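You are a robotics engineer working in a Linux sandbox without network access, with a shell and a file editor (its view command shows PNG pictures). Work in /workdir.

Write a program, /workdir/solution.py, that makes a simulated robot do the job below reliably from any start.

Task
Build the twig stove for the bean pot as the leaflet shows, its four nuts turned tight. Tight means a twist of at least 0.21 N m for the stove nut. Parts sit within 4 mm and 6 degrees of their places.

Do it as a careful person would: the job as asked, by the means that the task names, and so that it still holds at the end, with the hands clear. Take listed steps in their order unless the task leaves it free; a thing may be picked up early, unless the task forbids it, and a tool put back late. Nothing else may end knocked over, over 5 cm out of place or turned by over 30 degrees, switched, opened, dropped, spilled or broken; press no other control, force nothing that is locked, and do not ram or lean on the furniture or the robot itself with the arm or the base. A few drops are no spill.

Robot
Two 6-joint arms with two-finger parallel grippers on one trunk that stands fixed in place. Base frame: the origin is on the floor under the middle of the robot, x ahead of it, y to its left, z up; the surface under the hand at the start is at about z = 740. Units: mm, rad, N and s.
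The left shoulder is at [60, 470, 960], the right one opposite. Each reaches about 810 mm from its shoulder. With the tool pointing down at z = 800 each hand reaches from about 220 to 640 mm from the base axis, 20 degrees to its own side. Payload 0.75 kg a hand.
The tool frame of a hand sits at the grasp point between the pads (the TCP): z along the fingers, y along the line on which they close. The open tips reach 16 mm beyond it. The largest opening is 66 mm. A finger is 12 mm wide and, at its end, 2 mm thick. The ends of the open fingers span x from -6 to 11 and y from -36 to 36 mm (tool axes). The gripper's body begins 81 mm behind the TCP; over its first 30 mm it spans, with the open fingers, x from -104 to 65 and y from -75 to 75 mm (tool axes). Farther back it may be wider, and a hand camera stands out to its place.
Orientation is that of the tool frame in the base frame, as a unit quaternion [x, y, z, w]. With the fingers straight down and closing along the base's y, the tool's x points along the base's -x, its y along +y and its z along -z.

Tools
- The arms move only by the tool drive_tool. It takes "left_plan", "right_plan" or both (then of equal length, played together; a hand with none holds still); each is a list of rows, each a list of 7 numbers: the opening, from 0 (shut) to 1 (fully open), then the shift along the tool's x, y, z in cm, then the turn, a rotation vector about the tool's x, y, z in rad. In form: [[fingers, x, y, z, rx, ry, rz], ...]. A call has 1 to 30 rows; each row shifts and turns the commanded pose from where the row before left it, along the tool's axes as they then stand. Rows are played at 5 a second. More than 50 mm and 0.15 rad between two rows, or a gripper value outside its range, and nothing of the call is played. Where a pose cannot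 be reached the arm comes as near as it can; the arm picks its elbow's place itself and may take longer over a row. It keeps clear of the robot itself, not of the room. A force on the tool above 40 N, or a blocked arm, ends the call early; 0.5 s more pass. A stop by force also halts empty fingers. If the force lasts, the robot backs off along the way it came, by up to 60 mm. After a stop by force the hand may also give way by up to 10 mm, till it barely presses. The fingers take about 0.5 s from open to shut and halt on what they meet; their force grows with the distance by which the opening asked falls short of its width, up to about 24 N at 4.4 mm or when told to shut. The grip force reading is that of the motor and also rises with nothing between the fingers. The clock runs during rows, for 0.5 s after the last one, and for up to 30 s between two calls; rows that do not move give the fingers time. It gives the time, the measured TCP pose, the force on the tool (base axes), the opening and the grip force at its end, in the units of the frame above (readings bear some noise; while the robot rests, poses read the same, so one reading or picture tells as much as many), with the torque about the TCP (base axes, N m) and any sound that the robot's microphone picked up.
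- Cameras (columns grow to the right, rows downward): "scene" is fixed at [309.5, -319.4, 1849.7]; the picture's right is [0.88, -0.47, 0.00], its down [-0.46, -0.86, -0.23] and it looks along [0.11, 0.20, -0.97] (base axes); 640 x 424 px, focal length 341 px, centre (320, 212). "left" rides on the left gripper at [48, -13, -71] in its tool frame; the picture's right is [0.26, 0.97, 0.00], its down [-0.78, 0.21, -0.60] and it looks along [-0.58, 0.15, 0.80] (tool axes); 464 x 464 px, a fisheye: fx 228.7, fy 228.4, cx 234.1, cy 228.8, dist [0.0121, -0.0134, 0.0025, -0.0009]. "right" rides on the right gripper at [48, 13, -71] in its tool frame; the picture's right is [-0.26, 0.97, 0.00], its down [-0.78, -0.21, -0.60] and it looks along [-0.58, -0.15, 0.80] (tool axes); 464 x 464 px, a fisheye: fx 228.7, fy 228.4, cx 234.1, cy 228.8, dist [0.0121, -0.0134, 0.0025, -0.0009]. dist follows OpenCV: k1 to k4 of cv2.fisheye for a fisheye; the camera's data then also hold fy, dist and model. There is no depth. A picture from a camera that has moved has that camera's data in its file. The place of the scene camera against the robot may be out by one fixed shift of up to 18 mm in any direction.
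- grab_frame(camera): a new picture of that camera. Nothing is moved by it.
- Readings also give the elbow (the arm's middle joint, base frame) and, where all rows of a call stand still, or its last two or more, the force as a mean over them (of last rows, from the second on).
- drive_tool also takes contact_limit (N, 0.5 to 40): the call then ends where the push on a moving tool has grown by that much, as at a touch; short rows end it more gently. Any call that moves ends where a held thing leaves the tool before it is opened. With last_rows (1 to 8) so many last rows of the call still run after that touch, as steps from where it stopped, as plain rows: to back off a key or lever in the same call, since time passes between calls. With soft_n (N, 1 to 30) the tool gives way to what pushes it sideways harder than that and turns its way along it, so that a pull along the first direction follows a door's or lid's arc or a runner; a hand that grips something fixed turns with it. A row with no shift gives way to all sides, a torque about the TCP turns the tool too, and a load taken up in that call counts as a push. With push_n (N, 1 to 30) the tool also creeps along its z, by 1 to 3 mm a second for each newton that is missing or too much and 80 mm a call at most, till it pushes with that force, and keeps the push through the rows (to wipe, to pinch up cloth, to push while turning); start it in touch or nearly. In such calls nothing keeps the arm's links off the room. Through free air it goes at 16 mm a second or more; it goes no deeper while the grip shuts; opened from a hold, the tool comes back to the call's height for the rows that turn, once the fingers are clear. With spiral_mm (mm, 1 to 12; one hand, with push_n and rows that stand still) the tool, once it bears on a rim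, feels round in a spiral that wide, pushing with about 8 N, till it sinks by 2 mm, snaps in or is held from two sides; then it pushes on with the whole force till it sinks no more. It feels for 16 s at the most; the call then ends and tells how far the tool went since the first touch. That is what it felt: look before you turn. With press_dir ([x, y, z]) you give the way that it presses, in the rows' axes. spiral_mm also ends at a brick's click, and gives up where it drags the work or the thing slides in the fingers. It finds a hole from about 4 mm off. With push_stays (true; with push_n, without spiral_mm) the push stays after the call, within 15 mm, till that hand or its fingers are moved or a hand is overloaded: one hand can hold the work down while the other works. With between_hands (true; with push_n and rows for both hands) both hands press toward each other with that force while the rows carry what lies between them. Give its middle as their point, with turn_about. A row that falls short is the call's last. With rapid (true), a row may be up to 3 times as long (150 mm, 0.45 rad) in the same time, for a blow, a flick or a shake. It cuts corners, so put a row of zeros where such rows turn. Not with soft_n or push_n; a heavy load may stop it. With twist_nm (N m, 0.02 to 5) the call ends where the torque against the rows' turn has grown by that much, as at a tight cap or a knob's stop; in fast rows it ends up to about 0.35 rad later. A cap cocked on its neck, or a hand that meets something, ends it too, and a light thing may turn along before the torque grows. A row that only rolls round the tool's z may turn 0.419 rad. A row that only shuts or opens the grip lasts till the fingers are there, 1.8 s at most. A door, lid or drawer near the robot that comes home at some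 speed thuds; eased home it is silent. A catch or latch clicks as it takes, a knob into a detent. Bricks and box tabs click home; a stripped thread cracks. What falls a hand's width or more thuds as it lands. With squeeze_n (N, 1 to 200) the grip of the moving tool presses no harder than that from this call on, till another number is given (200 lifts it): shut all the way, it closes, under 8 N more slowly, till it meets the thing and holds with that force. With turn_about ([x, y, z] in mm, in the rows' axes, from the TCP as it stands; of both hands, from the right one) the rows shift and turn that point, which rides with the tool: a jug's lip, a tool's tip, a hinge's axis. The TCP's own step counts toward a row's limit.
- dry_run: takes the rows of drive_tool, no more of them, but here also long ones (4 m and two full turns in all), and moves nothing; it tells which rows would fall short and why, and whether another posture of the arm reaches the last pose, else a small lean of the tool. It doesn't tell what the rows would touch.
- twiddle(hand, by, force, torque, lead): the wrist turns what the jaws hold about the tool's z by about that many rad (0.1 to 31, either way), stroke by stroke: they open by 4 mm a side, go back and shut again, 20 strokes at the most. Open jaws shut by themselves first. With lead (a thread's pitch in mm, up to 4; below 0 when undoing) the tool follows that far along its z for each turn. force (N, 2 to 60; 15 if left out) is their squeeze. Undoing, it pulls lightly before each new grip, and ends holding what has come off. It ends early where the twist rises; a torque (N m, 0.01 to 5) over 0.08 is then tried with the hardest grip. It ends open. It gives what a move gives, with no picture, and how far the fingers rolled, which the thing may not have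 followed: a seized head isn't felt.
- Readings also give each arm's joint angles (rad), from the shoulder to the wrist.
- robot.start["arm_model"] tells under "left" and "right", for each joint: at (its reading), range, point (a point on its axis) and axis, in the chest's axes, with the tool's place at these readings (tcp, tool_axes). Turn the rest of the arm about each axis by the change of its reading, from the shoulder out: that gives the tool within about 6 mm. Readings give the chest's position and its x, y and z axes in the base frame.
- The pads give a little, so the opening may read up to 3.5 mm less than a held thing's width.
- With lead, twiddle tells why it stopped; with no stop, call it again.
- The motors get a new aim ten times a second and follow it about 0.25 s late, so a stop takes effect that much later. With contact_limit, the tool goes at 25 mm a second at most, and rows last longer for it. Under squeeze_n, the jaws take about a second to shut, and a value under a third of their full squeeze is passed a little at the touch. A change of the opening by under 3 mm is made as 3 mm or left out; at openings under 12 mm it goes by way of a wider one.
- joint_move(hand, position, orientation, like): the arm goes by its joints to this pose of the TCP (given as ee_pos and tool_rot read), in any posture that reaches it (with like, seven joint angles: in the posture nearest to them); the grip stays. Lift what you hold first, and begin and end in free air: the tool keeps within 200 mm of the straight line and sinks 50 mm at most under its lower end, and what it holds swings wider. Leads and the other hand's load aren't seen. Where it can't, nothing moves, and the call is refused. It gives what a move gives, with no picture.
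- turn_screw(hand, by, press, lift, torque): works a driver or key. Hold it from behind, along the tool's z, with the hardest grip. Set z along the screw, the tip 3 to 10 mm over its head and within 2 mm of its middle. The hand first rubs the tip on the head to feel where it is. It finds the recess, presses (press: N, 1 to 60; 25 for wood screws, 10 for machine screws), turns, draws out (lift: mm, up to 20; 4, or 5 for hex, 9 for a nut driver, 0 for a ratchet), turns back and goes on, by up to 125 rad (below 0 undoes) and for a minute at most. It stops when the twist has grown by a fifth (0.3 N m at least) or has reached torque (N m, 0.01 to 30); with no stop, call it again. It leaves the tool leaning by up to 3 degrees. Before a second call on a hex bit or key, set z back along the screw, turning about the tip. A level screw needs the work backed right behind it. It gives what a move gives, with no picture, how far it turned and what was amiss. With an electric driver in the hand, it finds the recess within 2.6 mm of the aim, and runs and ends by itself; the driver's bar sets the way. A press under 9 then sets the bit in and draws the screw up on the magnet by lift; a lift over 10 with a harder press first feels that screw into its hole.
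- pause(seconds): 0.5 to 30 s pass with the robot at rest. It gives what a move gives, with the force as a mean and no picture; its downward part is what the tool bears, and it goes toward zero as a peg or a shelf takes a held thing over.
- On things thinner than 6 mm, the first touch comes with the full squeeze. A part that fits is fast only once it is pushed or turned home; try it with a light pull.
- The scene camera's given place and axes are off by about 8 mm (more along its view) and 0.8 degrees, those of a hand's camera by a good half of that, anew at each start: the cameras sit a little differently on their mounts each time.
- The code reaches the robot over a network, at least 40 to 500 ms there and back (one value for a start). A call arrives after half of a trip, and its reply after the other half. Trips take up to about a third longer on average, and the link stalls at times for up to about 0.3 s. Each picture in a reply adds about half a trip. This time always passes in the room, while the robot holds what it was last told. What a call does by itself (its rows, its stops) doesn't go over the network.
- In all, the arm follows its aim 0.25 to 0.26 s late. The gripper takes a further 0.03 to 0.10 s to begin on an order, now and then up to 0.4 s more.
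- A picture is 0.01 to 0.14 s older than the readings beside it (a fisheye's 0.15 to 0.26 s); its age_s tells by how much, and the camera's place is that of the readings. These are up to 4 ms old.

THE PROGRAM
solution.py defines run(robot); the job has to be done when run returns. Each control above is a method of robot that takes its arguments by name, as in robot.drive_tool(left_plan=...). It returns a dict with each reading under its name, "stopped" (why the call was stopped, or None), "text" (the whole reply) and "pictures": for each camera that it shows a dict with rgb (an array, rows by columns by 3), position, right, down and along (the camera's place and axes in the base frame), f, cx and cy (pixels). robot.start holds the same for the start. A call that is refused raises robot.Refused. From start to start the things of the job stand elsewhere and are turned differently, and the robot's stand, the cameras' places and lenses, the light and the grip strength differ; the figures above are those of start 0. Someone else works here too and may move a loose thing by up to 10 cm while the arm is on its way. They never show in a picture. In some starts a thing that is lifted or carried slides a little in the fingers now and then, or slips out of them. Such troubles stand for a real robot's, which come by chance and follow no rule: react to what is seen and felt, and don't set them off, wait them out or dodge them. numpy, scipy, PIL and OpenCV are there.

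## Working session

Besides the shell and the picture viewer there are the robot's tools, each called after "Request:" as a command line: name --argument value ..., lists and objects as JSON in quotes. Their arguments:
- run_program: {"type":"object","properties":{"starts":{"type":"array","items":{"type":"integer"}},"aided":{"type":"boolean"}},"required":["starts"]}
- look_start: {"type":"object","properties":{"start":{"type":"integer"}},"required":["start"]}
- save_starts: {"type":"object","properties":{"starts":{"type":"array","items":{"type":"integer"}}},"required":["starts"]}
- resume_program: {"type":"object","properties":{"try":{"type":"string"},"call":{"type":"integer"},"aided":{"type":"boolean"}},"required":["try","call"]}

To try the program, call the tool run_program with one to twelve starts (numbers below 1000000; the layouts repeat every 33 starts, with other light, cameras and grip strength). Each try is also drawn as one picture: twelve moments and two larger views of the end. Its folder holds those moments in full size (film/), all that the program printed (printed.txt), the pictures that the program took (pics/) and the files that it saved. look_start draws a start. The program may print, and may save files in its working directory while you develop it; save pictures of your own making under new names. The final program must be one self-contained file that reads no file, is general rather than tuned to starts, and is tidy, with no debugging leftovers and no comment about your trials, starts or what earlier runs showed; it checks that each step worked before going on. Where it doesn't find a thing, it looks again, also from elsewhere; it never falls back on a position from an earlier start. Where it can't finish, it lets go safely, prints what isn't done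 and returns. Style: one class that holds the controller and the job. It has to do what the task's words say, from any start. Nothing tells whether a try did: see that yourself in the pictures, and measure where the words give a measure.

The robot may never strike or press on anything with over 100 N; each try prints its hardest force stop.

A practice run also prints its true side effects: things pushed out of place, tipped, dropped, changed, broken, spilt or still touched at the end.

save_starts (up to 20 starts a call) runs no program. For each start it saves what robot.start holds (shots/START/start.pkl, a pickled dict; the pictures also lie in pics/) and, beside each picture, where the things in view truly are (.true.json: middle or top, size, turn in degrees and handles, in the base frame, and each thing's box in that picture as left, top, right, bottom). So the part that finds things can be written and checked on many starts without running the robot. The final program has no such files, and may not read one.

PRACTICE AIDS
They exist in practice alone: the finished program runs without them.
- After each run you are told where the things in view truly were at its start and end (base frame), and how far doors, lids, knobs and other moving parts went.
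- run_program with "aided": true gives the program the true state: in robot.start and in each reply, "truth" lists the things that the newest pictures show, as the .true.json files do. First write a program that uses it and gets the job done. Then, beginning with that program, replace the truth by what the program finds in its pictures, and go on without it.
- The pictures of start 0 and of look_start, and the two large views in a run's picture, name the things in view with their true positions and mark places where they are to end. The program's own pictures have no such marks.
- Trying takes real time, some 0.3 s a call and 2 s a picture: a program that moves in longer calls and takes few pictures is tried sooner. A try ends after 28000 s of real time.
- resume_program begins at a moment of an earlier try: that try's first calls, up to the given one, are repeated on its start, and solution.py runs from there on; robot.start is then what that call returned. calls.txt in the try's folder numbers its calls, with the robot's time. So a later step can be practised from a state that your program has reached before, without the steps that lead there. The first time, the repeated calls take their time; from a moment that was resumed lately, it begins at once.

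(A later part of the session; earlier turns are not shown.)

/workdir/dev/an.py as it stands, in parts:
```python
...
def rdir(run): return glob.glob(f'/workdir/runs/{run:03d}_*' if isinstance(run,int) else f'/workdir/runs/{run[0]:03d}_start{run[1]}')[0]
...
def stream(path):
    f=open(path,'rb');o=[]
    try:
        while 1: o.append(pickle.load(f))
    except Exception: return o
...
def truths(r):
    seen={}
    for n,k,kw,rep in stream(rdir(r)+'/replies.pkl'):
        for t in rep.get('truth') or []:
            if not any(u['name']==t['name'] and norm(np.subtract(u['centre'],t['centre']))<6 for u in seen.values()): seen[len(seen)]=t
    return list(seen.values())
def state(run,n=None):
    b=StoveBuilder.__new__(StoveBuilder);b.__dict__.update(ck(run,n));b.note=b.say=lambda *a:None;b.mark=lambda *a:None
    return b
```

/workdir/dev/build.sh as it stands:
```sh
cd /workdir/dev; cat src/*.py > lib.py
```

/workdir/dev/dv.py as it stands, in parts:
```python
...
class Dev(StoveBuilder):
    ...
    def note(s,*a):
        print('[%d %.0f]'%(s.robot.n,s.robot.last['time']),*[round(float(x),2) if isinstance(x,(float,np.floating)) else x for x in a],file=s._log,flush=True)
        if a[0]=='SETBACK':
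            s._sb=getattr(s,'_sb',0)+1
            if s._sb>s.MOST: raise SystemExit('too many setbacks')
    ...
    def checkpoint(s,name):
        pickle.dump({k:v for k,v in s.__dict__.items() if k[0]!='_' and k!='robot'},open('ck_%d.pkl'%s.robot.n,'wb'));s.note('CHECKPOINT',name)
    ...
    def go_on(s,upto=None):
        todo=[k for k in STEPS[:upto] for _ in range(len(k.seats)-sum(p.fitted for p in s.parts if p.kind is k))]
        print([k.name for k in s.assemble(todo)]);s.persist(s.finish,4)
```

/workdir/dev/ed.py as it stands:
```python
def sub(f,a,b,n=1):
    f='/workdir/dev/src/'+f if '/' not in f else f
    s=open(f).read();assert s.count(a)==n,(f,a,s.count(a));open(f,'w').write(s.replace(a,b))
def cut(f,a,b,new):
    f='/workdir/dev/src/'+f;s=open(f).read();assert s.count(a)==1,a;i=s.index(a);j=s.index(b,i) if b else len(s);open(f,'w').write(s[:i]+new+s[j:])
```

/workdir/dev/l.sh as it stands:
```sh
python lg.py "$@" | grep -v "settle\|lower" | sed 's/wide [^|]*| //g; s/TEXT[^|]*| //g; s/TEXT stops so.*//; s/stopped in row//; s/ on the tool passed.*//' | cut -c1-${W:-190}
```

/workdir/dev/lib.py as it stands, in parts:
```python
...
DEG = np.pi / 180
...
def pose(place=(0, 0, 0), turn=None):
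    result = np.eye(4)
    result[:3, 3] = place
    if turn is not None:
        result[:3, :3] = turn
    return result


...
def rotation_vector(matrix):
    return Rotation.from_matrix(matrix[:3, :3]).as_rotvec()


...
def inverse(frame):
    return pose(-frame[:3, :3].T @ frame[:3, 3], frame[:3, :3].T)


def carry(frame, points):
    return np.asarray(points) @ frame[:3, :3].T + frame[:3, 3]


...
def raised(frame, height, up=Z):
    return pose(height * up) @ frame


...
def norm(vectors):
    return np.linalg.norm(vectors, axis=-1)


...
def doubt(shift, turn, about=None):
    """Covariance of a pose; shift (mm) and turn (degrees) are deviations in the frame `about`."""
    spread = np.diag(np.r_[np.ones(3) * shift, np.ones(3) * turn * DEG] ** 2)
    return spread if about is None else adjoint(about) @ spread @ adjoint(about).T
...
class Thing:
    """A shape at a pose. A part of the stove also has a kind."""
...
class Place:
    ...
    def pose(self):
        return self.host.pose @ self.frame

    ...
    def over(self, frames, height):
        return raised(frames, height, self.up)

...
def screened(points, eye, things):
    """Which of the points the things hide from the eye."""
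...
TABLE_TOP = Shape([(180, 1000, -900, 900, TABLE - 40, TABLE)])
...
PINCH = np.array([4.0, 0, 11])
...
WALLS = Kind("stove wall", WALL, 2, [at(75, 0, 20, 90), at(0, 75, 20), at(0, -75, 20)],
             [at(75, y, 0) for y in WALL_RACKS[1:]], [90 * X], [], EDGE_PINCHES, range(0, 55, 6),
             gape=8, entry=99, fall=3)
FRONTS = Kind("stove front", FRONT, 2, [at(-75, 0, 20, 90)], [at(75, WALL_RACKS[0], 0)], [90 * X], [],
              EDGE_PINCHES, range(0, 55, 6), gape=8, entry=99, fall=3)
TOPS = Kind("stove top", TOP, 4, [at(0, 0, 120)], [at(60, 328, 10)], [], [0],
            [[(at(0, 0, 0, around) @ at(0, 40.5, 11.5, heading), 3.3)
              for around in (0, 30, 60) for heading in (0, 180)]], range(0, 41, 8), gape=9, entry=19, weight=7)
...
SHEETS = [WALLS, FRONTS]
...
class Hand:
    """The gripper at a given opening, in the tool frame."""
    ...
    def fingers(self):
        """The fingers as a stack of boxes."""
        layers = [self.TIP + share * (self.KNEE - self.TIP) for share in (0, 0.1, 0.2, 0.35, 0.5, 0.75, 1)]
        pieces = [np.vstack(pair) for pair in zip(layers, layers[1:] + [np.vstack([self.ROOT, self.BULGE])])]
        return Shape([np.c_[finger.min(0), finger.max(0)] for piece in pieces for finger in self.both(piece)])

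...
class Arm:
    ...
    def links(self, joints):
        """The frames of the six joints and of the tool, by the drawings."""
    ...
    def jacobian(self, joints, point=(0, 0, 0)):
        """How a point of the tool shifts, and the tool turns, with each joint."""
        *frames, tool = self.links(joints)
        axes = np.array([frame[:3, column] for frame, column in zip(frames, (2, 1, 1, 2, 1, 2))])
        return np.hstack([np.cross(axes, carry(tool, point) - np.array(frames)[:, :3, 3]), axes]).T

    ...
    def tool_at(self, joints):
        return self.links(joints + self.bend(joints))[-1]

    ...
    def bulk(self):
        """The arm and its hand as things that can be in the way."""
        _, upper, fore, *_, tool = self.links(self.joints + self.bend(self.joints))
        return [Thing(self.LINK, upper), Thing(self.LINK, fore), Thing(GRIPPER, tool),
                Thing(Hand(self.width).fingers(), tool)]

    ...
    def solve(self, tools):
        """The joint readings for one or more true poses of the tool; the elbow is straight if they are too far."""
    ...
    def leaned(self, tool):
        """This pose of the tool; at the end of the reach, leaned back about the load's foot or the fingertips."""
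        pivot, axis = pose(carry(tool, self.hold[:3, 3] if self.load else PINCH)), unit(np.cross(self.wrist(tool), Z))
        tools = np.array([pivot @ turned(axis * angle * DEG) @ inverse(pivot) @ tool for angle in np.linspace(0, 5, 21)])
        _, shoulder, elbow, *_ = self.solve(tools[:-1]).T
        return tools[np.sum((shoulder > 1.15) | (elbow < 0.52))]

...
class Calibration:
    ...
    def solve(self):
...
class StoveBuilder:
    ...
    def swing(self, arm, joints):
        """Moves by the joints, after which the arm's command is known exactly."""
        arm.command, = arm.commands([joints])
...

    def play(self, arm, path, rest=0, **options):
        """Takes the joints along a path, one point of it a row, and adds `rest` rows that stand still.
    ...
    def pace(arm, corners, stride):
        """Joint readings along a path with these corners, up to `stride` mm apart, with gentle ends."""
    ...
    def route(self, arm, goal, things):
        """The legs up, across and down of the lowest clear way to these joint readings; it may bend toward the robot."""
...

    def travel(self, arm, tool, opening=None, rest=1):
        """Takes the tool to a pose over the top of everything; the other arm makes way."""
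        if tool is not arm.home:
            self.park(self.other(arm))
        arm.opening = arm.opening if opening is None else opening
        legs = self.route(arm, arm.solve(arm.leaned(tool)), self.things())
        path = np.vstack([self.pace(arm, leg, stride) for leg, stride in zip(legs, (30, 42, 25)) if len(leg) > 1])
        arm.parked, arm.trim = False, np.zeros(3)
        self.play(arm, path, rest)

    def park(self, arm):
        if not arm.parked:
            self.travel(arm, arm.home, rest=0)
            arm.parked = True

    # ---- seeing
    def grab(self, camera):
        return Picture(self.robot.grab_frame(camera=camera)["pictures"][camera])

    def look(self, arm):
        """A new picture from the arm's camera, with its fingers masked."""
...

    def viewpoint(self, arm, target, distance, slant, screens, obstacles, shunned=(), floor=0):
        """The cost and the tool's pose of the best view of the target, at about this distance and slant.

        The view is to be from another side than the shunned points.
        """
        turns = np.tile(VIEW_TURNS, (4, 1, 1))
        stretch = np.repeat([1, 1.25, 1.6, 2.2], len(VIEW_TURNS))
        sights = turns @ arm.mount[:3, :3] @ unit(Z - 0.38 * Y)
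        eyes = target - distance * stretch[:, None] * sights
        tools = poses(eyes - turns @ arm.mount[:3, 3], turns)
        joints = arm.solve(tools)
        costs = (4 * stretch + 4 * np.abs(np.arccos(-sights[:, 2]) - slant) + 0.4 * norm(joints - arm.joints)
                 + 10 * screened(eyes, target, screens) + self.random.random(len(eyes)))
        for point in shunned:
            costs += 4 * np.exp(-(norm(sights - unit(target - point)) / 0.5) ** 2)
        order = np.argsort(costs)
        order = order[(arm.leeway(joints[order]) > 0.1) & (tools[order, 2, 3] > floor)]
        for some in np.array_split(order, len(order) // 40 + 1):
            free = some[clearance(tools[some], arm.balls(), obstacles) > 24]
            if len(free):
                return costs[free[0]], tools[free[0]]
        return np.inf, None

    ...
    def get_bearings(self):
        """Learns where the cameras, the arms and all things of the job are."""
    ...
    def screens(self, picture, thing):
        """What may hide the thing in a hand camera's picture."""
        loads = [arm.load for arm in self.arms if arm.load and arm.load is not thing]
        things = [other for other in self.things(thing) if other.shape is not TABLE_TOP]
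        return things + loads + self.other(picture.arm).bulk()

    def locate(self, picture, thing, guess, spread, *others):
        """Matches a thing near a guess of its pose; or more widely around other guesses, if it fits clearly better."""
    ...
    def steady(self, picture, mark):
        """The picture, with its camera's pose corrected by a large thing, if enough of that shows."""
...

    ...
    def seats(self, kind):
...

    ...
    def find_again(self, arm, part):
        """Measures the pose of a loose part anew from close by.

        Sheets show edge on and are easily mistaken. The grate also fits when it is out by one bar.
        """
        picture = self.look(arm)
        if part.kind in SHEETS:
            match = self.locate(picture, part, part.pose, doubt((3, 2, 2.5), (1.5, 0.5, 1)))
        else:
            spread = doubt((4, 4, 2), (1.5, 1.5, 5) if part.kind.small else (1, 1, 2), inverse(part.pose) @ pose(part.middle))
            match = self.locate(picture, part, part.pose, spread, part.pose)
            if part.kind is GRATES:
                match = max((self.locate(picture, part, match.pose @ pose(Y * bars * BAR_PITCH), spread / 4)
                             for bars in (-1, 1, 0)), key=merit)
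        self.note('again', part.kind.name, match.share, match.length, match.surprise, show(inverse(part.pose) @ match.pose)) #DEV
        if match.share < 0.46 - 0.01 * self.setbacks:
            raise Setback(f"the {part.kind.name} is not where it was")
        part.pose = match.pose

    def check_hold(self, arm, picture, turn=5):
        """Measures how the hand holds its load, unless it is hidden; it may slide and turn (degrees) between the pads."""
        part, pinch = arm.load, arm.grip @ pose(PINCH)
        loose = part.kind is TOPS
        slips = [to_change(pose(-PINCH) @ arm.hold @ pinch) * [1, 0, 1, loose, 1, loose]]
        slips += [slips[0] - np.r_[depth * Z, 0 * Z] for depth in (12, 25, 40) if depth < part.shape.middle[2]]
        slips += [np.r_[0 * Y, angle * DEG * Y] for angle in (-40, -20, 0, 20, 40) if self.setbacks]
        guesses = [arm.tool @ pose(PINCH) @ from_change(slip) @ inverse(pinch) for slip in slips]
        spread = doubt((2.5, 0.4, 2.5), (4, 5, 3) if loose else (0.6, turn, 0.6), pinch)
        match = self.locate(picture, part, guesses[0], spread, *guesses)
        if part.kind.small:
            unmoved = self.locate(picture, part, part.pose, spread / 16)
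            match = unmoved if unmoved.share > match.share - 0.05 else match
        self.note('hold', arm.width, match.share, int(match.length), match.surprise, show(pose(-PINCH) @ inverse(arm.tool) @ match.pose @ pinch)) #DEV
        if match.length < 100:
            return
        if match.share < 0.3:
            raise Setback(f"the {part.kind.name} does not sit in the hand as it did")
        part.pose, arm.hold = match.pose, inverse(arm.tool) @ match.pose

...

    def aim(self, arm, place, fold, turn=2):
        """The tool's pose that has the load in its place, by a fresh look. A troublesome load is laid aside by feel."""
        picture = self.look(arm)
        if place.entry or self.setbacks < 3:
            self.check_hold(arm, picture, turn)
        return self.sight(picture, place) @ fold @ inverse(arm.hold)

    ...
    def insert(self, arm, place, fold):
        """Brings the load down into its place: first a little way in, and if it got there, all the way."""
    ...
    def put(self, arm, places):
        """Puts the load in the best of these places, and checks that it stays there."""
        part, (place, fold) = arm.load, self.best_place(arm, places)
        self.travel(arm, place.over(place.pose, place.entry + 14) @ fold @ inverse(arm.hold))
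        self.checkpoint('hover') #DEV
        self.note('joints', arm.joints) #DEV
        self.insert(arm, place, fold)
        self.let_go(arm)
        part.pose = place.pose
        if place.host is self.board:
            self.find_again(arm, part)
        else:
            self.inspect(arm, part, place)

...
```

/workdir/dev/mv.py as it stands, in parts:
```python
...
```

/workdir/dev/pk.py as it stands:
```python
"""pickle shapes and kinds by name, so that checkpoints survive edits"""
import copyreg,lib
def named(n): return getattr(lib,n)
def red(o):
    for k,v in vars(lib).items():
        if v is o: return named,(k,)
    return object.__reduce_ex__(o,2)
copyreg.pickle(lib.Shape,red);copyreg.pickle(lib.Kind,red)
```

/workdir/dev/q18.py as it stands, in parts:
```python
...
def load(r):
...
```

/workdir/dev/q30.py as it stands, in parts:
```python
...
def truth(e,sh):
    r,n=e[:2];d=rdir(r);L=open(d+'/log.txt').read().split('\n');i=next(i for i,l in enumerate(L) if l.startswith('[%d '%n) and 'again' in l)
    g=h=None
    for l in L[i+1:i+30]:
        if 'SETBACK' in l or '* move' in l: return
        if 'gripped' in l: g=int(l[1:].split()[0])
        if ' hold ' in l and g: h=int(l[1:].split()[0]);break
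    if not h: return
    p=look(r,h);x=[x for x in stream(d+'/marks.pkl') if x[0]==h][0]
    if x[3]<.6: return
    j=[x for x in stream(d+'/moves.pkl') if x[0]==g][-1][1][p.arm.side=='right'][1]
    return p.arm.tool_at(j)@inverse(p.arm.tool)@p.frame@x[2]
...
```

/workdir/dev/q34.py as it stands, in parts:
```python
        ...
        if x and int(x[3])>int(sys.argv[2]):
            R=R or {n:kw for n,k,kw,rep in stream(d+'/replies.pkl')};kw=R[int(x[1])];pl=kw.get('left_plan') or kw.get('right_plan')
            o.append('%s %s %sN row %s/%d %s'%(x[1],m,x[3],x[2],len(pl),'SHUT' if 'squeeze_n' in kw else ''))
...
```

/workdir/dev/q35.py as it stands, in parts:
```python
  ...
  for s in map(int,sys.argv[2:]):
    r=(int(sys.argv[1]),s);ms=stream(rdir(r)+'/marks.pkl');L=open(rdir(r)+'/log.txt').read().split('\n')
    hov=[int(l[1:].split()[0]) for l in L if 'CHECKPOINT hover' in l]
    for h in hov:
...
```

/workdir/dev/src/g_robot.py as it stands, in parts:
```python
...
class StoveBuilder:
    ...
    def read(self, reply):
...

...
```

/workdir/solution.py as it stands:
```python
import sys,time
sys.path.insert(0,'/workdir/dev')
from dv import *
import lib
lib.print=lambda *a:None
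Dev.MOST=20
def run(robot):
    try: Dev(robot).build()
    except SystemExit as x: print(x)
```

```bash
cd /workdir/dev; cat > /tmp/e.py <<'E'
from an import *
import collections,re
r=(58,134);a=Arm('right')
for n,k,kw,rep in stream(rdir(r)+'/replies.pkl'):
    if 431<=n<=445:
        t=[l for l in rep['text'].split('\n') if not l.startswith(('time:','chest','left_','right_','stops so'))]
        if t and k!='grab_frame': print(n,k,t)
C=collections.Counter();big=[]
for d in sorted(glob.glob('/workdir/runs/05[358]_*')):
    mv={n:x for n,x in stream(d+'/moves.pkl')};hov=[int(l[1:].split()[0]) for l in open(d+'/log.txt') if 'CHECKPOINT hover' in l]
    for n,k,kw,rep in stream(d+'/replies.pkl'):
        if k=='grab_frame': continue
        for l in rep['text'].split('\n'):
            if not l.startswith(('time:','chest','left_','right_','stops so')): C[re.sub(r'[\d.]+|left|right','#',l)[:130]]+=1
        if n in hov:
            s=int('right_plan' in kw);c,j,lead,w,f=mv[n][s];e=(c-a.sag(j)-lead-j)*1000
            if np.abs(e*[1,.6,1,1,1,.5]).max()>17: big.append((d[14:],n,j.round(2),e.round(),w))
for k,v in C.most_common(6): print(v,k)
for b in big[:24]: print(*b)
E
python - < /tmp/e.py | cut -c1-250
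```

```text
431 drive_tool ["left joints allow a turn about the tool's z of: [2.967, -2.967]"]
432 drive_tool ["left joints allow a turn about the tool's z of: [2.967, -2.967]"]
433 drive_tool ["right joints allow a turn about the tool's z of: [0.698, -5.411]"]
435 drive_tool ["right joints allow a turn about the tool's z of: [0.698, -5.411]"]
436 drive_tool ["right joints allow a turn about the tool's z of: [0.698, -5.411]"]
437 drive_tool ["right joints allow a turn about the tool's z of: [0.524, -5.411]"]
438 drive_tool ["right joints allow a turn about the tool's z of: [0.524, -5.411]"]
439 drive_tool ["right joints allow a turn about the tool's z of: [0.524, -5.411]"]
440 drive_tool ["right joints allow a turn about the tool's z of: [0.524, -5.411]"]
441 drive_tool ["right joints allow a turn about the tool's z of: [0.524, -5.411]"]
442 drive_tool ["right joints allow a turn about the tool's z of: [0.873, -5.236]"]
444 drive_tool ["right joints allow a turn about the tool's z of: [4.189, -1.745]"]
445 drive_tool ["right joints allow a turn about the tool's z of: [4.363, -1.745]"]
14171 # joints allow a turn about the tool's z of: [#, -#]
64 stopped in row # (# hand): the torque grew by the amount asked; the commanded pose is now the measured one
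18 stopped in row # (# hand): the arm was blocked; the commanded pose is now the measured one
17 stopped in row # (# hand): the force on the tool passed its limit at # N (the readings are from after the stop); the commanded pos
12 stopped in row # (# hand): the held thing # the tool; the commanded pose is now the measured one
3 # joints allow a turn about the tool's z of: [#, #]
053_start67 194 [ 0.71  0.97  0.75  0.45  1.14 -1.08] [  3.   6. -22.   2.  11.  -1.] 17.6
053_start67 893 [ 0.92  0.88  0.71 -0.37  1.17  0.64] [ -0.   8. -18.   5.  11.  -7.] 17.6
053_start70 300 [ 1.03  0.6   0.99 -0.14  1.46 -2.14] [ -6.  -5. -19.   2.   7.   1.] 2.6
053_start70 381 [-1.06  0.77  0.89 -0.18  1.14 -2.65] [  3.  -2. -29.   3.   9.   5.] 4.0
053_start72 133 [-0.98  1.05  0.64 -0.3   1.08  0.62] [  6. -24.  19.   9. -14.  10.] 35.5
053_start72 417 [-1.1   0.76  0.84 -0.05  1.49 -2.63] [  4. -15.  19.   8. -15.  -3.] 26.7
053_start88 402 [-0.96  0.6   1.1   0.26  0.82  2.68] [  1.  -3. -18.  -0.  12.   3.] 2.6
053_start88 493 [-1.08  0.77  0.91  0.06  0.9   0.06] [  4.  -4. -35.   2.   9.  14.] 3.1
053_start88 522 [-0.93  0.79  0.81  0.    1.49 -2.74] [ -0.  10. -28.   5.  16.  -2.] 25.9
053_start90 147 [-1.05  1.02  0.74  0.24  1.22 -1.1 ] [  2.   4. -19.  -1.   9.   3.] 2.3
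053_start90 346 [ 1.01  0.67  0.9  -0.24  1.41 -2.03] [ -1.  -4. -24.  -5.  14.   5.] 2.5
053_start90 419 [-1.    0.76  0.9   0.17  1.08  2.6 ] [ -1.  -7. -27.   2.   7. -13.] 2.9
053_start94 649 [-0.87  0.65  1.08  0.26  1.24  1.59] [  6.  -8. -18.   1.   4.  -6.] 3.6
053_start94 1054 [0.73 0.8  0.82 0.24 1.21 2.47] [  2.   8. -29.  -2.  17.   8.] 18.1
053_start94 1081 [ 1.06  0.8   0.87 -0.37  1.13 -2.26] [ -0.   7. -22.  -2.  11.   1.] 18.1
053_start94 1161 [ 1.13  0.93  0.88 -0.35  1.2  -1.9 ] [ -1.   6. -20.   6.  11.  -5.] 57.3
055_start101 192 [-0.92  1.    0.73  0.29  1.26 -1.  ] [ -1.   8. -27.   1.  10.  -2.] 8.0
055_start101 228 [-0.94  0.98  0.8   0.37  1.19 -1.07] [  1.   1. -18.   6.   6.   1.] 7.7
055_start101 357 [ 0.86  0.73  0.78 -0.24  1.45  0.84] [  2. -30.  26.  -9. -20.  11.] 2.6
055_start101 1065 [0.74 0.7  0.92 0.13 1.27 2.51] [ 2. 15. 19. -9. -4.  2.] 17.8
055_start101 1114 [ 0.46  0.79  1.19  1.27  1.32 -1.93] [  2.  18.   6. -29. -10.  -9.] 17.8
055_start101 1127 [ 0.45  0.81  1.2   1.25  1.35 -1.92] [ 12.   1.  -4.  14. -30. -36.] 17.9
055_start103 180 [ 0.95  0.71  1.27 -0.14  1.33 -0.61] [  2.   5. -18.  -2.   8.  -4.] 35.6
055_start103 318 [0.77 0.66 0.86 0.   1.62 2.31] [  0.   1. -24.  -8.  10.   9.] 2.8
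```

```bash
cd /workdir/dev; cat > /tmp/e.py <<'E'
from an import *
for r in ((58,134),(58,111),(55,103),(55,113),(53,94)):
    d=rdir(r);a=Arm('right');out=[]
    mv={n:x for n,x in stream(d+'/moves.pkl')};hov=[int(l[1:].split()[0]) for l in open(d+'/log.txt') if 'CHECKPOINT hover' in l]
    for n,k,kw,rep in stream(d+'/replies.pkl'):
        if k=='joint_move' and kw['hand']=='right' and out[-1:]!=['S']: out.append('S')
        if 'right_plan' in kw:
            c,j,lead,w,f=mv[n][1];e=a.jacobian(j)[:3]@(c-a.sag(j)-lead-j)
            if n in hov: out.append('%d:%s'%(n,','.join('%.0f'%x for x in e)))
            elif norm(a.links(j)[-1][:3,3]-a.home[:3,3])<20: out.append('h(%s)'%','.join('%.0f'%x for x in e))
    print(r,' '.join(out)[:520])
E
python - < /tmp/e.py
```

```text
(58, 134) S h(1,1,-0) 69:2,2,2 99:0,2,1 h(-0,2,-0) h(1,2,2) h(0,-1,1) 222:4,1,10 254:2,3,9 279:3,3,6 h(1,-0,2) h(2,1,2) 345:2,0,10 379:6,-1,12 h(1,-1,5) 445:6,-0,14 S h(-1,2,2)
(58, 111) S h(-0,-1,0) 97:4,-1,4 123:1,1,6 147:1,-1,5 173:2,0,6 207:1,1,8 241:2,1,2 277:3,0,5 h(4,1,-0) 340:1,2,-3 S h(1,0,-0) 462:-2,5,-4 S h(-1,0,3) 643:0,-1,5 673:-1,-1,4 698:1,-0,4 725:3,0,4 748:0,-1,4 S 785:2,1,3 h(2,-1,1)
(55, 103) S h(0,-0,-1) S h(-2,0,1) 70:1,1,1 S h(-1,-0,2) S h(-2,1,1) h(-1,-0,-1) 180:2,3,2 204:1,1,4 228:1,0,2 255:3,1,3 283:1,1,2 318:3,1,7 349:-1,1,7 383:1,0,7 h(-1,0,5) S h(2,0,-0) S 610:1,1,1 S h(1,-0,0) S 738:-1,1,1 762:-1,-0,2 786:-1,-0,2 813:-1,0,1 841:2,1,2 S 883:1,1,1 h(1,-0,-1)
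(55, 113) S h(0,-2,-0) 100:2,1,5 S h(1,0,0) h(1,1,-0) 141:0,3,4 164:-1,-2,3 191:0,0,4 226:3,-1,7 259:2,-1,4 h(-1,-1,-3) 326:1,-1,1 h(-2,-2,-1) 390:-1,1,1 S h(-0,-0,-0) 506:-3,2,2 S h(2,1,0) 692:-0,3,2 720:-1,1,5 h(1,0,1) h(-0,-0,1) 776:1,2,4 802:0,1,5 h(2,-0,1)
(53, 94) S h(-0,0,1) 46:1,1,2 h(-0,0,0) h(-1,1,-0) 172:0,1,5 195:1,1,5 h(-2,1,1) 248:1,0,5 h(-1,0,0) 299:-0,-0,6 345:-1,0,7 h(-1,0,1) 415:-4,2,14 h(-2,1,1) h(-2,-0,1) 615:-1,1,8 h(-2,0,1) S h(1,-0,1) h(-1,1,1) S 1054:1,2,4 1081:2,1,3 1106:1,-0,1 1135:-0,-2,1 1161:1,2,2 h(1,-0,1)
```

```bash
cd /workdir/dev; cat > /tmp/e.py <<'E'
from an import *
for r in ((58,134),(58,111),(53,94)):
    d=rdir(r);a=Arm('right');out=[];last=None
    mv={n:x for n,x in stream(d+'/moves.pkl')}
    for n,k,kw,rep in stream(d+'/replies.pkl'):
        if 'right_ee_pos' not in rep or n>470: continue
        mine='right_plan' in kw or kw.get('hand')=='right'
        c,j,lead,w,f=mv[n][1];p=np.array(rep['right_ee_pos'])
        if not mine and last is not None and (norm(p-last)>0.5 or k=='joint_move' or rep['stopped']): out.append('%d%s%s'%(n,'J' if k=='joint_move' else 'X' if rep['stopped'] else '',(p-last).round(1)))
        if mine and norm(p-a.home[:3,3])<20: out.append('%dh%s'%(n,(a.jacobian(j)[3:5]@(c-a.sag(j)-lead-j)*1000).round()))
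        last=p
    print(r,' '.join(out).replace('  ',' ')[:900])
E
python - < /tmp/e.py
```

```text
(58, 134) 1h[ 1. -8.] 2J[-0.6 0.2 -0.4] 4[-0.5 -0.2 -0.3] 38h[ 2. -7.] 39[-2.2 -0.4 0.1] 119h[ 8. -0.] 120[-1.3 -0.4 0. ] 131X[0.2 0. 0. ] 135J[0. 0. 0.] 141h[ 3. -6.] 142[-1. -0.2 -0.2] 162h[ 7. -1.] 163[-0.7 -0.4 -0.4] 292h[ 4. -8.] 293[-1.3 -0.1 -0.1] 299[-0.3 -0.4 0. ] 303X[-0.1 -0.1 0.1] 306J[0. 0. 0.] 312h[ 5. -10.] 313[-0.6 0. -0.2] 402h[10. -7.] 403[-0.9 -0.5 -0.4] 468h[ 3. -2.] 469[-0.7 -0.1 -1.4]
(58, 111) 1h[-0. 5.] 2J[ 0.1 -0.2 -1.3] 4[-0.7 -0.4 -0.6] 10[ 0.1 0.3 -0.4] 37h[-1. -6.] 38[-1.3 -0.1 0.8] 302h[0. 1.] 303[-0.5 -0.1 -0.2] 388h[-0. -0.] 389[-0.5 -0.2 -0.2] 436X[0. 0. 0.] 437J[0. 0. 0.]
(53, 94) 1h[ 0. -11.] 2J[-0.3 0. -0.2] 4[-0.6 -0.5 0.1] 38h[-3. 1.] 65h[ 2. -9.] 66[-0.5 0.  0.1] 69[-0.5 -0.3 -0.1] 86[-0.1 0.  0.5] 111h[ 3. -6.] 112[-1.2 -0.3 -0.4] 207h[-1. -3.] 208[-1.4 -0.5 -0.3] 216[-0.3 -0.4 0.2] 260h[ 3. -6.] 261[-1.9 0.2 -0.3] 266[-0.4 -0.3 0.2] 368h[ 2. -3.] 369[-1.3 -0.3 -0.3] 376[-0.2 -0.5 0.4] 442h[ 3. -5.] 443[-1.5 -0.5 -0.6]
```

```bash
cd /workdir/dev; cat > /tmp/e.py <<'E'
from an import *
for d in sorted(glob.glob('/workdir/runs/05[358]_*')):
    out=[];last={};stopped={'left':1,'right':1};since={};rows={'left':0,'right':0}
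    for n,k,kw,rep in stream(d+'/replies.pkl'):
        if 'right_ee_pos' not in rep: continue
        for s in ('left','right'):
            T=pose(rep[s+'_ee_pos'],Rotation.from_quat(rep[s+'_tool_rot']).as_matrix())
            if s+'_plan' in kw:
                rows[s]+=len(kw[s+'_plan'])
                if rep['stopped']: stopped[s]=1
            if kw.get('hand')==s:
                if not stopped[s] and rows[s]>250: out.append('%d%s/%d%s%s'%(n,s[0],rows[s],(T-last[s])[:3,3].round().astype(int),(rotation_vector(T@inverse(last[s]))*1000).round().astype(int)))
                stopped[s]=0;rows[s]=0
            last[s]=T
    if out: print(d[23:],' '.join(' '.join(out[:4]).split()))
E
python - < /tmp/e.py
```

```text
70 999r/262[1 0 0][-4 0 -1]
72 730r/427[0 0 1][ 2 -1 0]
90 636l/462[ 0 -1 2][-3 -3 0]
94 550l/1335[0 0 1][-1 0 3]
103 866r/662[1 0 1][0 0 0]
106 178l/356[0 0 1][-2 0 0] 252r/516[1 0 5][ -3 -12 2]
110 913l/465[1 1 4][ 1 -4 1]
113 118r/288[0 0 2][ 0 0 -2]
117 189r/518[1 0 4][ 4 -4 0] 886r/539[ 0 -1 2][-2 -3 -7]
107 804r/590[0 1 1][-1 -2 -2] 834l/340[-1 -1 3][-1 -3 8] 974r/730[ 0 -1 3][2 0 1] 1012l/808[ 2 -1 3][-7 -3 0]
108 103r/287[2 0 5][ 8 -6 -1]
112 352r/805[-1 -2 6][-3 -7 3] 441r/274[1 0 0][ 1 -2 3] 913l/394[ 2 -1 1][-2 -6 8]
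114 264r/989[0 0 4][ 3 -6 0] 371r/425[0 0 0][-3 3 1] 508r/573[0 0 0][ 0 -1 3] 625r/480[-1 0 6][3 0 1]
134 467r/1301[3 1 7][ 0 -10 -5] 475l/338[0 0 0][ 0 -1 2]
```

```bash
cd /workdir/dev; cat > /tmp/e.py <<'E'
from ed import sub
sub('g_robot.py','''        """Takes the tool to a pose over the top of everything; the other arm makes way."""
        if tool is not arm.home:
            self.park(self.other(arm))
        arm.opening = arm.opening if opening is None else opening
        legs = self.route(arm, arm.solve(arm.leaned(tool)), self.things())
        path = np.vstack([self.pace(arm, leg, stride) for leg, stride in zip(legs, (30, 42, 25)) if len(leg) > 1])
        arm.parked, arm.trim = False, np.zeros(3)
        self.play(arm, path, rest)

    def park(self, arm):
        if not arm.parked:
            self.travel(arm, arm.home, rest=0)
            arm.parked = True
''','''        """Takes the tool to a pose over the top of everything."""
        other = self.other(arm)
        arm.opening = arm.opening if opening is None else opening
        legs = self.route(arm, arm.solve(arm.leaned(tool)), self.things() + ([] if other.parked else other.bulk()))
        path = np.vstack([self.pace(arm, leg, stride) for leg, stride in zip(legs, (30, 42, 25)) if len(leg) > 1])
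        arm.parked = False
        self.play(arm, path, rest)
        arm.trim = np.clip(0.5 * (arm.tool_at(arm.target) - arm.tool)[:3, 3], -5, 5)

    def travel(self, arm, tool, opening=None):
        """Takes the tool to a pose, after the other arm has made way."""
        self.park(self.other(arm))
        self.swing(arm, arm.target)
        self.fly(arm, tool, opening)

    def park(self, arm):
        if not arm.parked:
            self.fly(arm, arm.home, rest=0)
            arm.parked = True
''')
sub('g_robot.py','def travel(self, arm, tool, opening=None, rest=1):','def fly(self, arm, tool, opening=None, rest=1):')
sub('e_arm.py','''        """The arm and its hand as things that can be in the way."""''','''        """The arm, its hand and its load as things that can be in the way."""''')
sub('e_arm.py','''                Thing(Hand(self.width).fingers(), tool)]''','''                Thing(Hand(self.width).fingers(), tool)] + [self.load] * bool(self.load)''')
sub('g_robot.py','''        loads = [arm.load for arm in self.arms if arm.load and arm.load is not thing]
        things = [other for other in self.things(thing) if other.shape is not TABLE_TOP]
        return things + loads + self.other(picture.arm).bulk()
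''','''        things = [*self.things(), *self.other(picture.arm).bulk(), picture.arm.load]
        return [other for other in things if other not in (thing, None) and other.shape is not TABLE_TOP]
''')
sub('g_robot.py','''obstacles, shunned=(), floor=0):''','''obstacles, shunned, floor, face=0 * X):''')
sub('g_robot.py','''        The view is to be from another side than the shunned points.''','''        The view is to be from another side than the shunned points, and along the normal of the face, if there is one.''')
sub('g_robot.py','''                 + 10 * screened(eyes, target, screens) + self.random.random(len(eyes)))''','''                 + 10 * screened(eyes, target, screens) + self.random.random(len(eyes)) - 12 * np.abs(sights @ face))''')
sub('i_handle.py','''        part, pinch = arm.load, arm.grip @ pose(PINCH)
        loose = part.kind is TOPS
''','''        part, pinch = arm.load, arm.grip @ pose(PINCH)
        loose, edge_on = part.kind is TOPS, part.kind in SHEETS and picture.arm is arm
''')
sub('i_handle.py','''        spread = doubt((2.5, 0.4, 2.5), (4, 5, 3) if loose else (0.6, turn, 0.6), pinch)
        match = self.locate(picture, part, guesses[0], spread, *guesses)
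''','''        shift = 0.7 if edge_on else (2.5, 0.4, 2.5) if picture.arm is arm else 3
        spread = doubt(shift, (4, 5, 3) if loose else (0.7, turn, 0.7), pinch)
        match = self.locate(picture, part, guesses[0], spread, *guesses * (self.setbacks > 0 or not edge_on))
''')
sub('i_handle.py','''        picture = self.look(arm)
        if place.entry or self.setbacks < 3:''','''        if not self.other(arm).parked:
            self.look(arm) #DEV
            self.check_hold(arm, self.steady(self.look(self.other(arm)), place.host), turn)
            return place.pose @ fold @ inverse(arm.hold)
        picture = self.look(arm)
        if place.entry or self.setbacks < 3:''')
sub('i_handle.py','''    def aim(self, arm,''','''    def watch(self, arm, place):
        """Takes the other hand to where it sees the face of a sheet that this one is about to lower into its place."""
        watcher, target = self.other(arm), place.over(place.pose, place.entry)[:3, 3]
        bulk = [Thing(thing.shape, raised(thing.pose, rise)) for thing in arm.bulk() for rise in (40, -40, -120)]
        cost, tool = self.viewpoint(watcher, target, 230, 45 * DEG, arm.bulk()[:3], self.things() + bulk, [], 930,
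                                    place.pose[:3, 1])
        self.say('watch', cost, tool is not None and carry(inverse(place.pose) @ tool, watcher.mount[:3, 3]).round()) #DEV
        if cost < 6:
            self.swing(watcher, watcher.target)
            self.fly(watcher, tool, 66)

    def aim(self, arm,''')
sub('i_handle.py','''        self.note('joints', arm.joints) #DEV
''','''        self.note('joints', arm.joints) #DEV
        if part.kind in SHEETS and place.host is self.base:
            self.watch(arm, place)
''')
E
grep -q "def watch" src/i_handle.py || python - < /tmp/e.py; sh build.sh; grep -n "bulk()\|viewpoint(\|rest=0" src/*.py | cut -c1-170; cat > q36.py <<'E'
"""watcher viewpoints, offline"""
from an import *
import lib,time
for d in sorted(glob.glob('/workdir/runs/058_*')):
    r=(58,int(d.split('start')[1]));out=[]
    for h in [int(l[1:].split()[0]) for l in open(d+'/log.txt') if 'CHECKPOINT hover' in l][:14]:
        b=state(r,h);arm=b.left if b.left.load else b.right
        if arm.load.kind not in SHEETS: continue
        place=min(b.seats(WALLS)+b.seats(FRONTS),key=lambda s:norm((s.pose-arm.load.pose)[:2,3]))
        if norm((place.pose-arm.load.pose)[:2,3])>30: continue
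        b.say=lambda *a:out.append('%s%.1f%s'%(arm.side[0],a[1],np.int32(a[2])));b.swing=b.play=lambda *a:None
        try: b.watch(arm,place)
        except Setback as s: out.append('NOWAY')
    print(r[1],' '.join(' '.join(out[:5]).split()))
E
time python q36.py
```

```text
src/g_robot.py:56:    def play(self, arm, path, rest=0, **options):
src/g_robot.py:91:    def slide(self, arm, goal, stride=12, rest=0, **options):
src/g_robot.py:135:        legs = self.route(arm, arm.solve(arm.leaned(tool)), self.things() + ([] if other.parked else other.bulk()))
src/g_robot.py:149:            self.fly(arm, arm.home, rest=0)
src/g_robot.py:166:    def viewpoint(self, arm, target, distance, slant, screens, obstacles, shunned=(), floor=0):
src/g_robot.py:201:            scene, robot = self.grab("scene"), self.fixtures + self.left.bulk() + self.right.bulk()
src/g_robot.py:225:                _, tool = self.viewpoint(arm, target, 255, 15 * DEG, [], self.things(), [each.eye for each in taken], 940)
src/h_find.py:6:        return things + loads + self.other(picture.arm).bulk()
src/h_find.py:37:        views = [(*self.viewpoint(arm, target, distance, slant * DEG, self.things(), self.things(), shunned, 830), arm)Traceback (most recent call last):
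  File "<stdin>", line 38, in <module>
  File "/workdir/dev/ed.py", line 3, in sub
    s=open(f).read();assert s.count(a)==n,(f,a,s.count(a));open(f,'w').write(s.replace(a,b))
                            ^^^^^^^^^^^^^
AssertionError: ('/workdir/dev/src/g_robot.py', '        loads = [arm.load for arm in self.arms if arm.load and arm.load is not thing]\n        things = [other for other in self.things(thing) if other.shape is not TABLE_TOP]\n        return things + loads + self.other(picture.arm).bulk()\n', 0)
Traceback (most recent call last):
  File "/workdir/dev/q36.py", line 12, in <module>
    try: b.watch(arm,place)
         ^^^^^^^
AttributeError: 'StoveBuilder' object has no attribute 'watch'

real	0m0.426s
user	0m0.350s
sys	0m0.052s
```

```bash
cd /workdir/dev; if ! grep -q "def watch" src/i_handle.py; then python - <<'E'
s=open('/tmp/e.py').read()
i=s.index("sub('g_robot.py','''        loads = [arm.load")
exec("from ed import sub\n"+s[i:].replace("sub('g_robot.py'","sub('h_find.py'",1))
E
fi; sh build.sh; sed -n 128,152p src/g_robot.py; time python q36.py
```

```text
                return up, across, down
        raise Setback("there is no clear way for the hand")

    def fly(self, arm, tool, opening=None, rest=1):
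        """Takes the tool to a pose over the top of everything."""
        other = self.other(arm)
        arm.opening = arm.opening if opening is None else opening
        legs = self.route(arm, arm.solve(arm.leaned(tool)), self.things() + ([] if other.parked else other.bulk()))
        path = np.vstack([self.pace(arm, leg, stride) for leg, stride in zip(legs, (30, 42, 25)) if len(leg) > 1])
        arm.parked = False
        self.play(arm, path, rest)
        arm.trim = np.clip(0.5 * (arm.tool_at(arm.target) - arm.tool)[:3, 3], -5, 5)

    def travel(self, arm, tool, opening=None):
        """Takes the tool to a pose, after the other arm has made way."""
        self.park(self.other(arm))
        self.swing(arm, arm.target)
        self.fly(arm, tool, opening)

    def park(self, arm):
        if not arm.parked:
            self.fly(arm, arm.home, rest=0)
            arm.parked = True

    # ---- seeing
107 r-2.4[ 22 204 300] r-2.6[ 8 206 299] r-3.0[ -5 165 259] r-2.1[-19 204 300]
108 r-2.1[-44 195 306] r-2.4[ 40 201 301] r-2.5[ 40 201 301] l-2.3[ -62 -195 300]
109 r-2.5[ 34 -199 304] r-2.6[ -19 -204 301]
111 r-1.9[-30 200 304] r-2.1[ 81 134 267] r-2.6[-30 200 304] r-0.9[126 160 302]
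112 r-2.5[-28 200 304] r-0.6[ 76 168 319] r-2.4[ 9 207 298] r-2.5[ 8 208 297] r-2.5[-19 206 299]
114 r-2.5[ 21 204 301] r-2.4[ 8 206 300] r-2.4[ 36 200 303] r-2.7[ 9 206 299] r-2.5[ 10 206 300]
134 r-2.2[-33 198 305] r-0.8[ 7 262 357] l-2.6[ -27 -202 302] r-2.2[-22 203 301]
139 r-2.2[ 19 203 302] r-2.2[-22 202 302] l-2.4[ -5 -207 299] r-2.2[ 5 205 301] r-2.4[ 5 205 301]
real	0m2.255s
user	0m2.086s
sys	0m0.067s
```

```bash
cd /workdir/dev; cat > stub_part.py <<'E'
import sys,time
sys.path.insert(0,'/workdir/dev')
from dv import *
import lib
lib.print=lambda *a:None
Dev.MOST=7
def run(robot):
    b=Dev(robot)
    try:
        b.get_bearings();b.checkpoint('searched');b.go_on(upto=5)
    except SystemExit as x: print(x)
E
cp stub_part.py /workdir/solution.py
```

```text
(no output)
```

Request:
run_program --starts '[114,112,134,109]' --aided true

```text
start 114: the program ran to its end; ended at 632 s after 417 calls; force stops 0; side effects: none; picture: runs/059_start114/film.png
truly, at the start (base frame, mm): stove base middle [419.0, -8.0, 821.0], turned -90.0 degrees; ash pan middle [426.0, 159.0, 763.0], turned 75.0 degrees; fire grate middle [273.0, 190.0, 766.0], turned 121.0 degrees; fire brick middle [462.0, -138.0, 795.0], turned 0.0 degrees; fire brick middle [462.0, -186.0, 795.0], turned 0.0 degrees; fire brick middle [462.0, -234.0, 795.0], turned 0.0 degrees; stove wall middle [457.0, -401.0, 801.0], turned 0.0 degrees; stove wall middle [457.0, -361.0, 801.0], turned 0.0 degrees; stove wall middle [457.0, -321.0, 801.0], turned 0.0 degrees; stove front middle [457.0, -281.0, 801.0], turned 0.0 degrees; stove top middle [442.0, 320.0, 771.0], turned -90.0 degrees; pot rest middle [235.0, -265.0, 774.0], turned -159.0 degrees; pot rest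 middle [252.0, -172.0, 774.0], turned 11.0 degrees; pot rest middle [250.0, -92.0, 774.0], turned 62.0 degrees; twig bar middle [255.0, -384.0, 770.0], turned 85.0 degrees; stove nut middle [234.0, 95.0, 759.0], turned -26.0 degrees
truly, at the end (base frame, mm): stove base middle [419.0, -8.0, 821.0], turned -90.0 degrees; ash pan middle [444.0, -10.0, 783.0], turned -180.0 degrees; fire grate middle [444.0, -9.0, 801.0], turned 90.0 degrees; fire brick middle [502.0, -9.0, 815.0], turned 90.0 degrees; fire brick middle [441.0, 50.0, 815.0], turned 0.0 degrees; fire brick middle [442.0, -67.0, 815.0], turned -179.0 degrees; stove wall middle [518.0, -9.0, 821.0], turned -90.0 degrees; stove wall middle [443.0, 67.0, 821.0], turned 0.0 degrees; stove wall middle [443.0, -83.0, 821.0], turned -180.0 degrees; stove front middle [367.0, -8.0, 821.0], turned 90.0 degrees; stove top middle [442.0, 320.0, 771.0], turned -90.0 degrees; pot rest middle [235.0, -265.0, 774.0], turned -159.0 degrees; pot rest middle [252.0, -172.0, 774.0], turned 11.0 degrees; pot rest middle [250.0, -92.0, 774.0], turned 63.0 degrees; pot rest middle [436.0, -453.0, 762.0], turned -130.0 degrees; twig bar middle [255.0, -384.0, 770.0], turned 85.0 degrees
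[]

start 112: the program ran to its end; ended at 835 s after 481 calls; force stops 0; side effects: none; picture: runs/059_start112/film.png
truly, at the start (base frame, mm): stove base middle [464.0, -59.0, 821.0], turned -90.0 degrees; ash pan middle [524.0, 105.0, 763.0], turned -90.0 degrees; fire grate middle [399.0, 106.0, 766.0], turned -90.0 degrees; fire brick middle [507.0, -190.0, 795.0], turned 0.0 degrees; fire brick middle [506.0, -238.0, 795.0], turned 0.0 degrees; fire brick middle [506.0, -286.0, 795.0], turned 0.0 degrees; stove wall middle [500.0, -453.0, 801.0], turned 0.0 degrees; stove wall middle [500.0, -413.0, 801.0], turned 0.0 degrees; stove wall middle [500.0, -373.0, 801.0], turned 0.0 degrees; stove front middle [501.0, -333.0, 801.0], turned 0.0 degrees; stove top middle [490.0, 268.0, 771.0], turned -90.0 degrees; pot rest middle [261.0, -111.0, 762.0], turned -55.0 degrees; pot rest middle [327.0, 9.0, 774.0], turned 146.0 degrees; pot rest middle [271.0, -47.0, 774.0], turned 81.0 degrees; pot rest middle [409.0, -283.0, 774.0], turned -150.0 degrees; twig bar middle [297.0, -468.0, 770.0], turned 140.0 degrees
truly, at the end (base frame, mm): stove base middle [418.0, -50.0, 821.0], turned -89.0 degrees; ash pan middle [443.0, -50.0, 783.0], turned -89.0 degrees; fire grate middle [442.0, -51.0, 801.0], turned -89.0 degrees; fire brick middle [499.0, -50.0, 815.0], turned 91.0 degrees; fire brick middle [441.0, 9.0, 815.0], turned 1.0 degrees; fire brick middle [443.0, -110.0, 815.0], turned -179.0 degrees; stove wall middle [440.0, 25.0, 821.0], turned -179.0 degrees; stove wall middle [442.0, -124.0, 821.0], turned -179.0 degrees; stove wall middle [516.0, -49.0, 821.0], turned -89.0 degrees; stove front middle [365.0, -51.0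, 821.0], turned -89.0 degrees; stove top middle [490.0, 268.0, 771.0], turned -90.0 degrees; pot rest middle [261.0, -111.0, 762.0], turned -55.0 degrees; pot rest middle [341.0, -244.0, 777.0], turned 88.0 degrees; pot rest middle [271.0, -47.0, 774.0], turned 81.0 degrees; pot rest middle [409.0, -283.0, 774.0], turned -150.0 degrees; twig bar middle [296.0, -468.0, 770.0], turned 140.0 degrees
[]

start 134: the program ran to its end; ended at 901 s after 601 calls; force stops 0; side effects: none; picture: runs/059_start134/film.png
truly, at the start (base frame, mm): stove base middle [519.0, -8.0, 821.0], turned -90.0 degrees; ash pan middle [577.0, 157.0, 763.0], turned -90.0 degrees; fire grate middle [452.0, 157.0, 766.0], turned -90.0 degrees; fire brick middle [562.0, -138.0, 795.0], turned 0.0 degrees; fire brick middle [562.0, -186.0, 795.0], turned 0.0 degrees; fire brick middle [562.0, -234.0, 795.0], turned 0.0 degrees; stove wall middle [557.0, -401.0, 801.0], turned 0.0 degrees; stove wall middle [557.0, -361.0, 801.0], turned 0.0 degrees; stove wall middle [557.0, -321.0, 801.0], turned 0.0 degrees; stove front middle [557.0, -281.0, 801.0], turned 0.0 degrees; stove top middle [542.0, 320.0, 771.0], turned -90.0 degrees; pot rest middle [360.0, -48.0, 774.0], turned 103.0 degrees; pot rest middle [314.0, -29.0, 762.0], turned 118.0 degrees; pot rest middle [596.0, -466.0, 749.0], turned 0.0 degrees; pot rest middle [364.0, -344.0, 774.0], turned 6.0 degrees; twig bar middle [326.0, -386.0, 764.0], turned -170.0 degrees
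truly, at the end (base frame, mm): stove base middle [433.0, 12.0, 821.0], turned -89.0 degrees; ash pan middle [458.0, 12.0, 783.0], turned -89.0 degrees; fire grate middle [458.0, 11.0, 801.0], turned 91.0 degrees; fire brick middle [516.0, 14.0, 815.0], turned 91.0 degrees; fire brick middle [457.0, -47.0, 815.0], turned 1.0 degrees; fire brick middle [454.0, 73.0, 815.0], turned -179.0 degrees; stove wall middle [455.0, 87.0, 821.0], turned -179.0 degrees; stove wall middle [458.0, -62.0, 821.0], turned -179.0 degrees; stove wall middle [532.0, 13.0, 821.0], turned 91.0 degrees; stove front middle [381.0, 10.0, 821.0], turned 91.0 degrees; stove top middle [541.0, 320.0, 771.0], turned -90.0 degrees; pot rest middle [396.0, -242.0, 777.0], turned -20.0 degrees; pot rest middle [397.0, -192.0, 777.0], turned 7.0 degrees; pot rest middle [596.0, -466.0, 749.0], turned 0.0 degrees; pot rest middle [364.0, -344.0, 774.0], turned 6.0 degrees; twig bar middle [328.0, -401.0, 758.0], turned 178.0 degrees
[]

start 109: the program ran to its end; ended at 678 s after 441 calls; force stops 0; side effects: none; picture: runs/059_start109/film.png
truly, at the start (base frame, mm): stove base middle [400.0, -96.0, 821.0], turned 92.0 degrees; ash pan middle [477.0, 57.0, 763.0], turned -90.0 degrees; fire grate middle [352.0, 57.0, 766.0], turned -90.0 degrees; fire brick middle [462.0, -238.0, 795.0], turned 0.0 degrees; fire brick middle [462.0, -286.0, 795.0], turned 0.0 degrees; fire brick middle [462.0, -334.0, 795.0], turned 0.0 degrees; stove wall middle [457.0, -501.0, 801.0], turned 0.0 degrees; stove wall middle [457.0, -461.0, 801.0], turned 0.0 degrees; stove wall middle [457.0, -421.0, 801.0], turned 0.0 degrees; stove front middle [457.0, -381.0, 801.0], turned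 0.0 degrees; stove top middle [442.0, 220.0, 771.0], turned -90.0 degrees; pot rest middle [328.0, -479.0, 774.0], turned 89.0 degrees; pot rest middle [389.0, -227.0, 774.0], turned 63.0 degrees; pot rest middle [259.0, -88.0, 774.0], turned -7.0 degrees; pot rest middle [395.0, -529.0, 774.0], turned -67.0 degrees; twig bar middle [259.0, -461.0, 770.0], turned 28.0 degrees
truly, at the end (base frame, mm): stove base middle [356.0, -91.0, 821.0], turned 90.0 degrees; ash pan middle [333.0, -92.0, 783.0], turned -90.0 degrees; fire grate middle [334.0, -90.0, 801.0], turned -90.0 degrees; fire brick middle [333.0, -150.0, 815.0], turned 0.0 degrees; fire brick middle [273.0, -92.0, 815.0], turned 91.0 degrees; fire brick middle [332.0, -32.0, 815.0], turned 0.0 degrees; stove wall middle [333.0, -166.0, 821.0], turned -180.0 degrees; stove wall middle [258.0, -93.0, 821.0], turned -90.0 degrees; stove wall middle [331.0, -17.0, 821.0], turned -180.0 degrees; stove front middle [408.0, -92.0, 821.0], turned 90.0 degrees; stove top middle [442.0, 220.0, 771.0], turned -90.0 degrees; pot rest middle [328.0, -479.0, 774.0], turned 89.0 degrees; pot rest middle [366.0, -267.0, 774.0], turned 2.0 degrees; pot rest middle [297.0, -293.0, 777.0], turned 84.0 degrees; pot rest middle [395.0, -529.0, 774.0], turned -67.0 degrees; twig bar middle [259.0, -461.0, 770.0], turned 28.0 degrees
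[]
```

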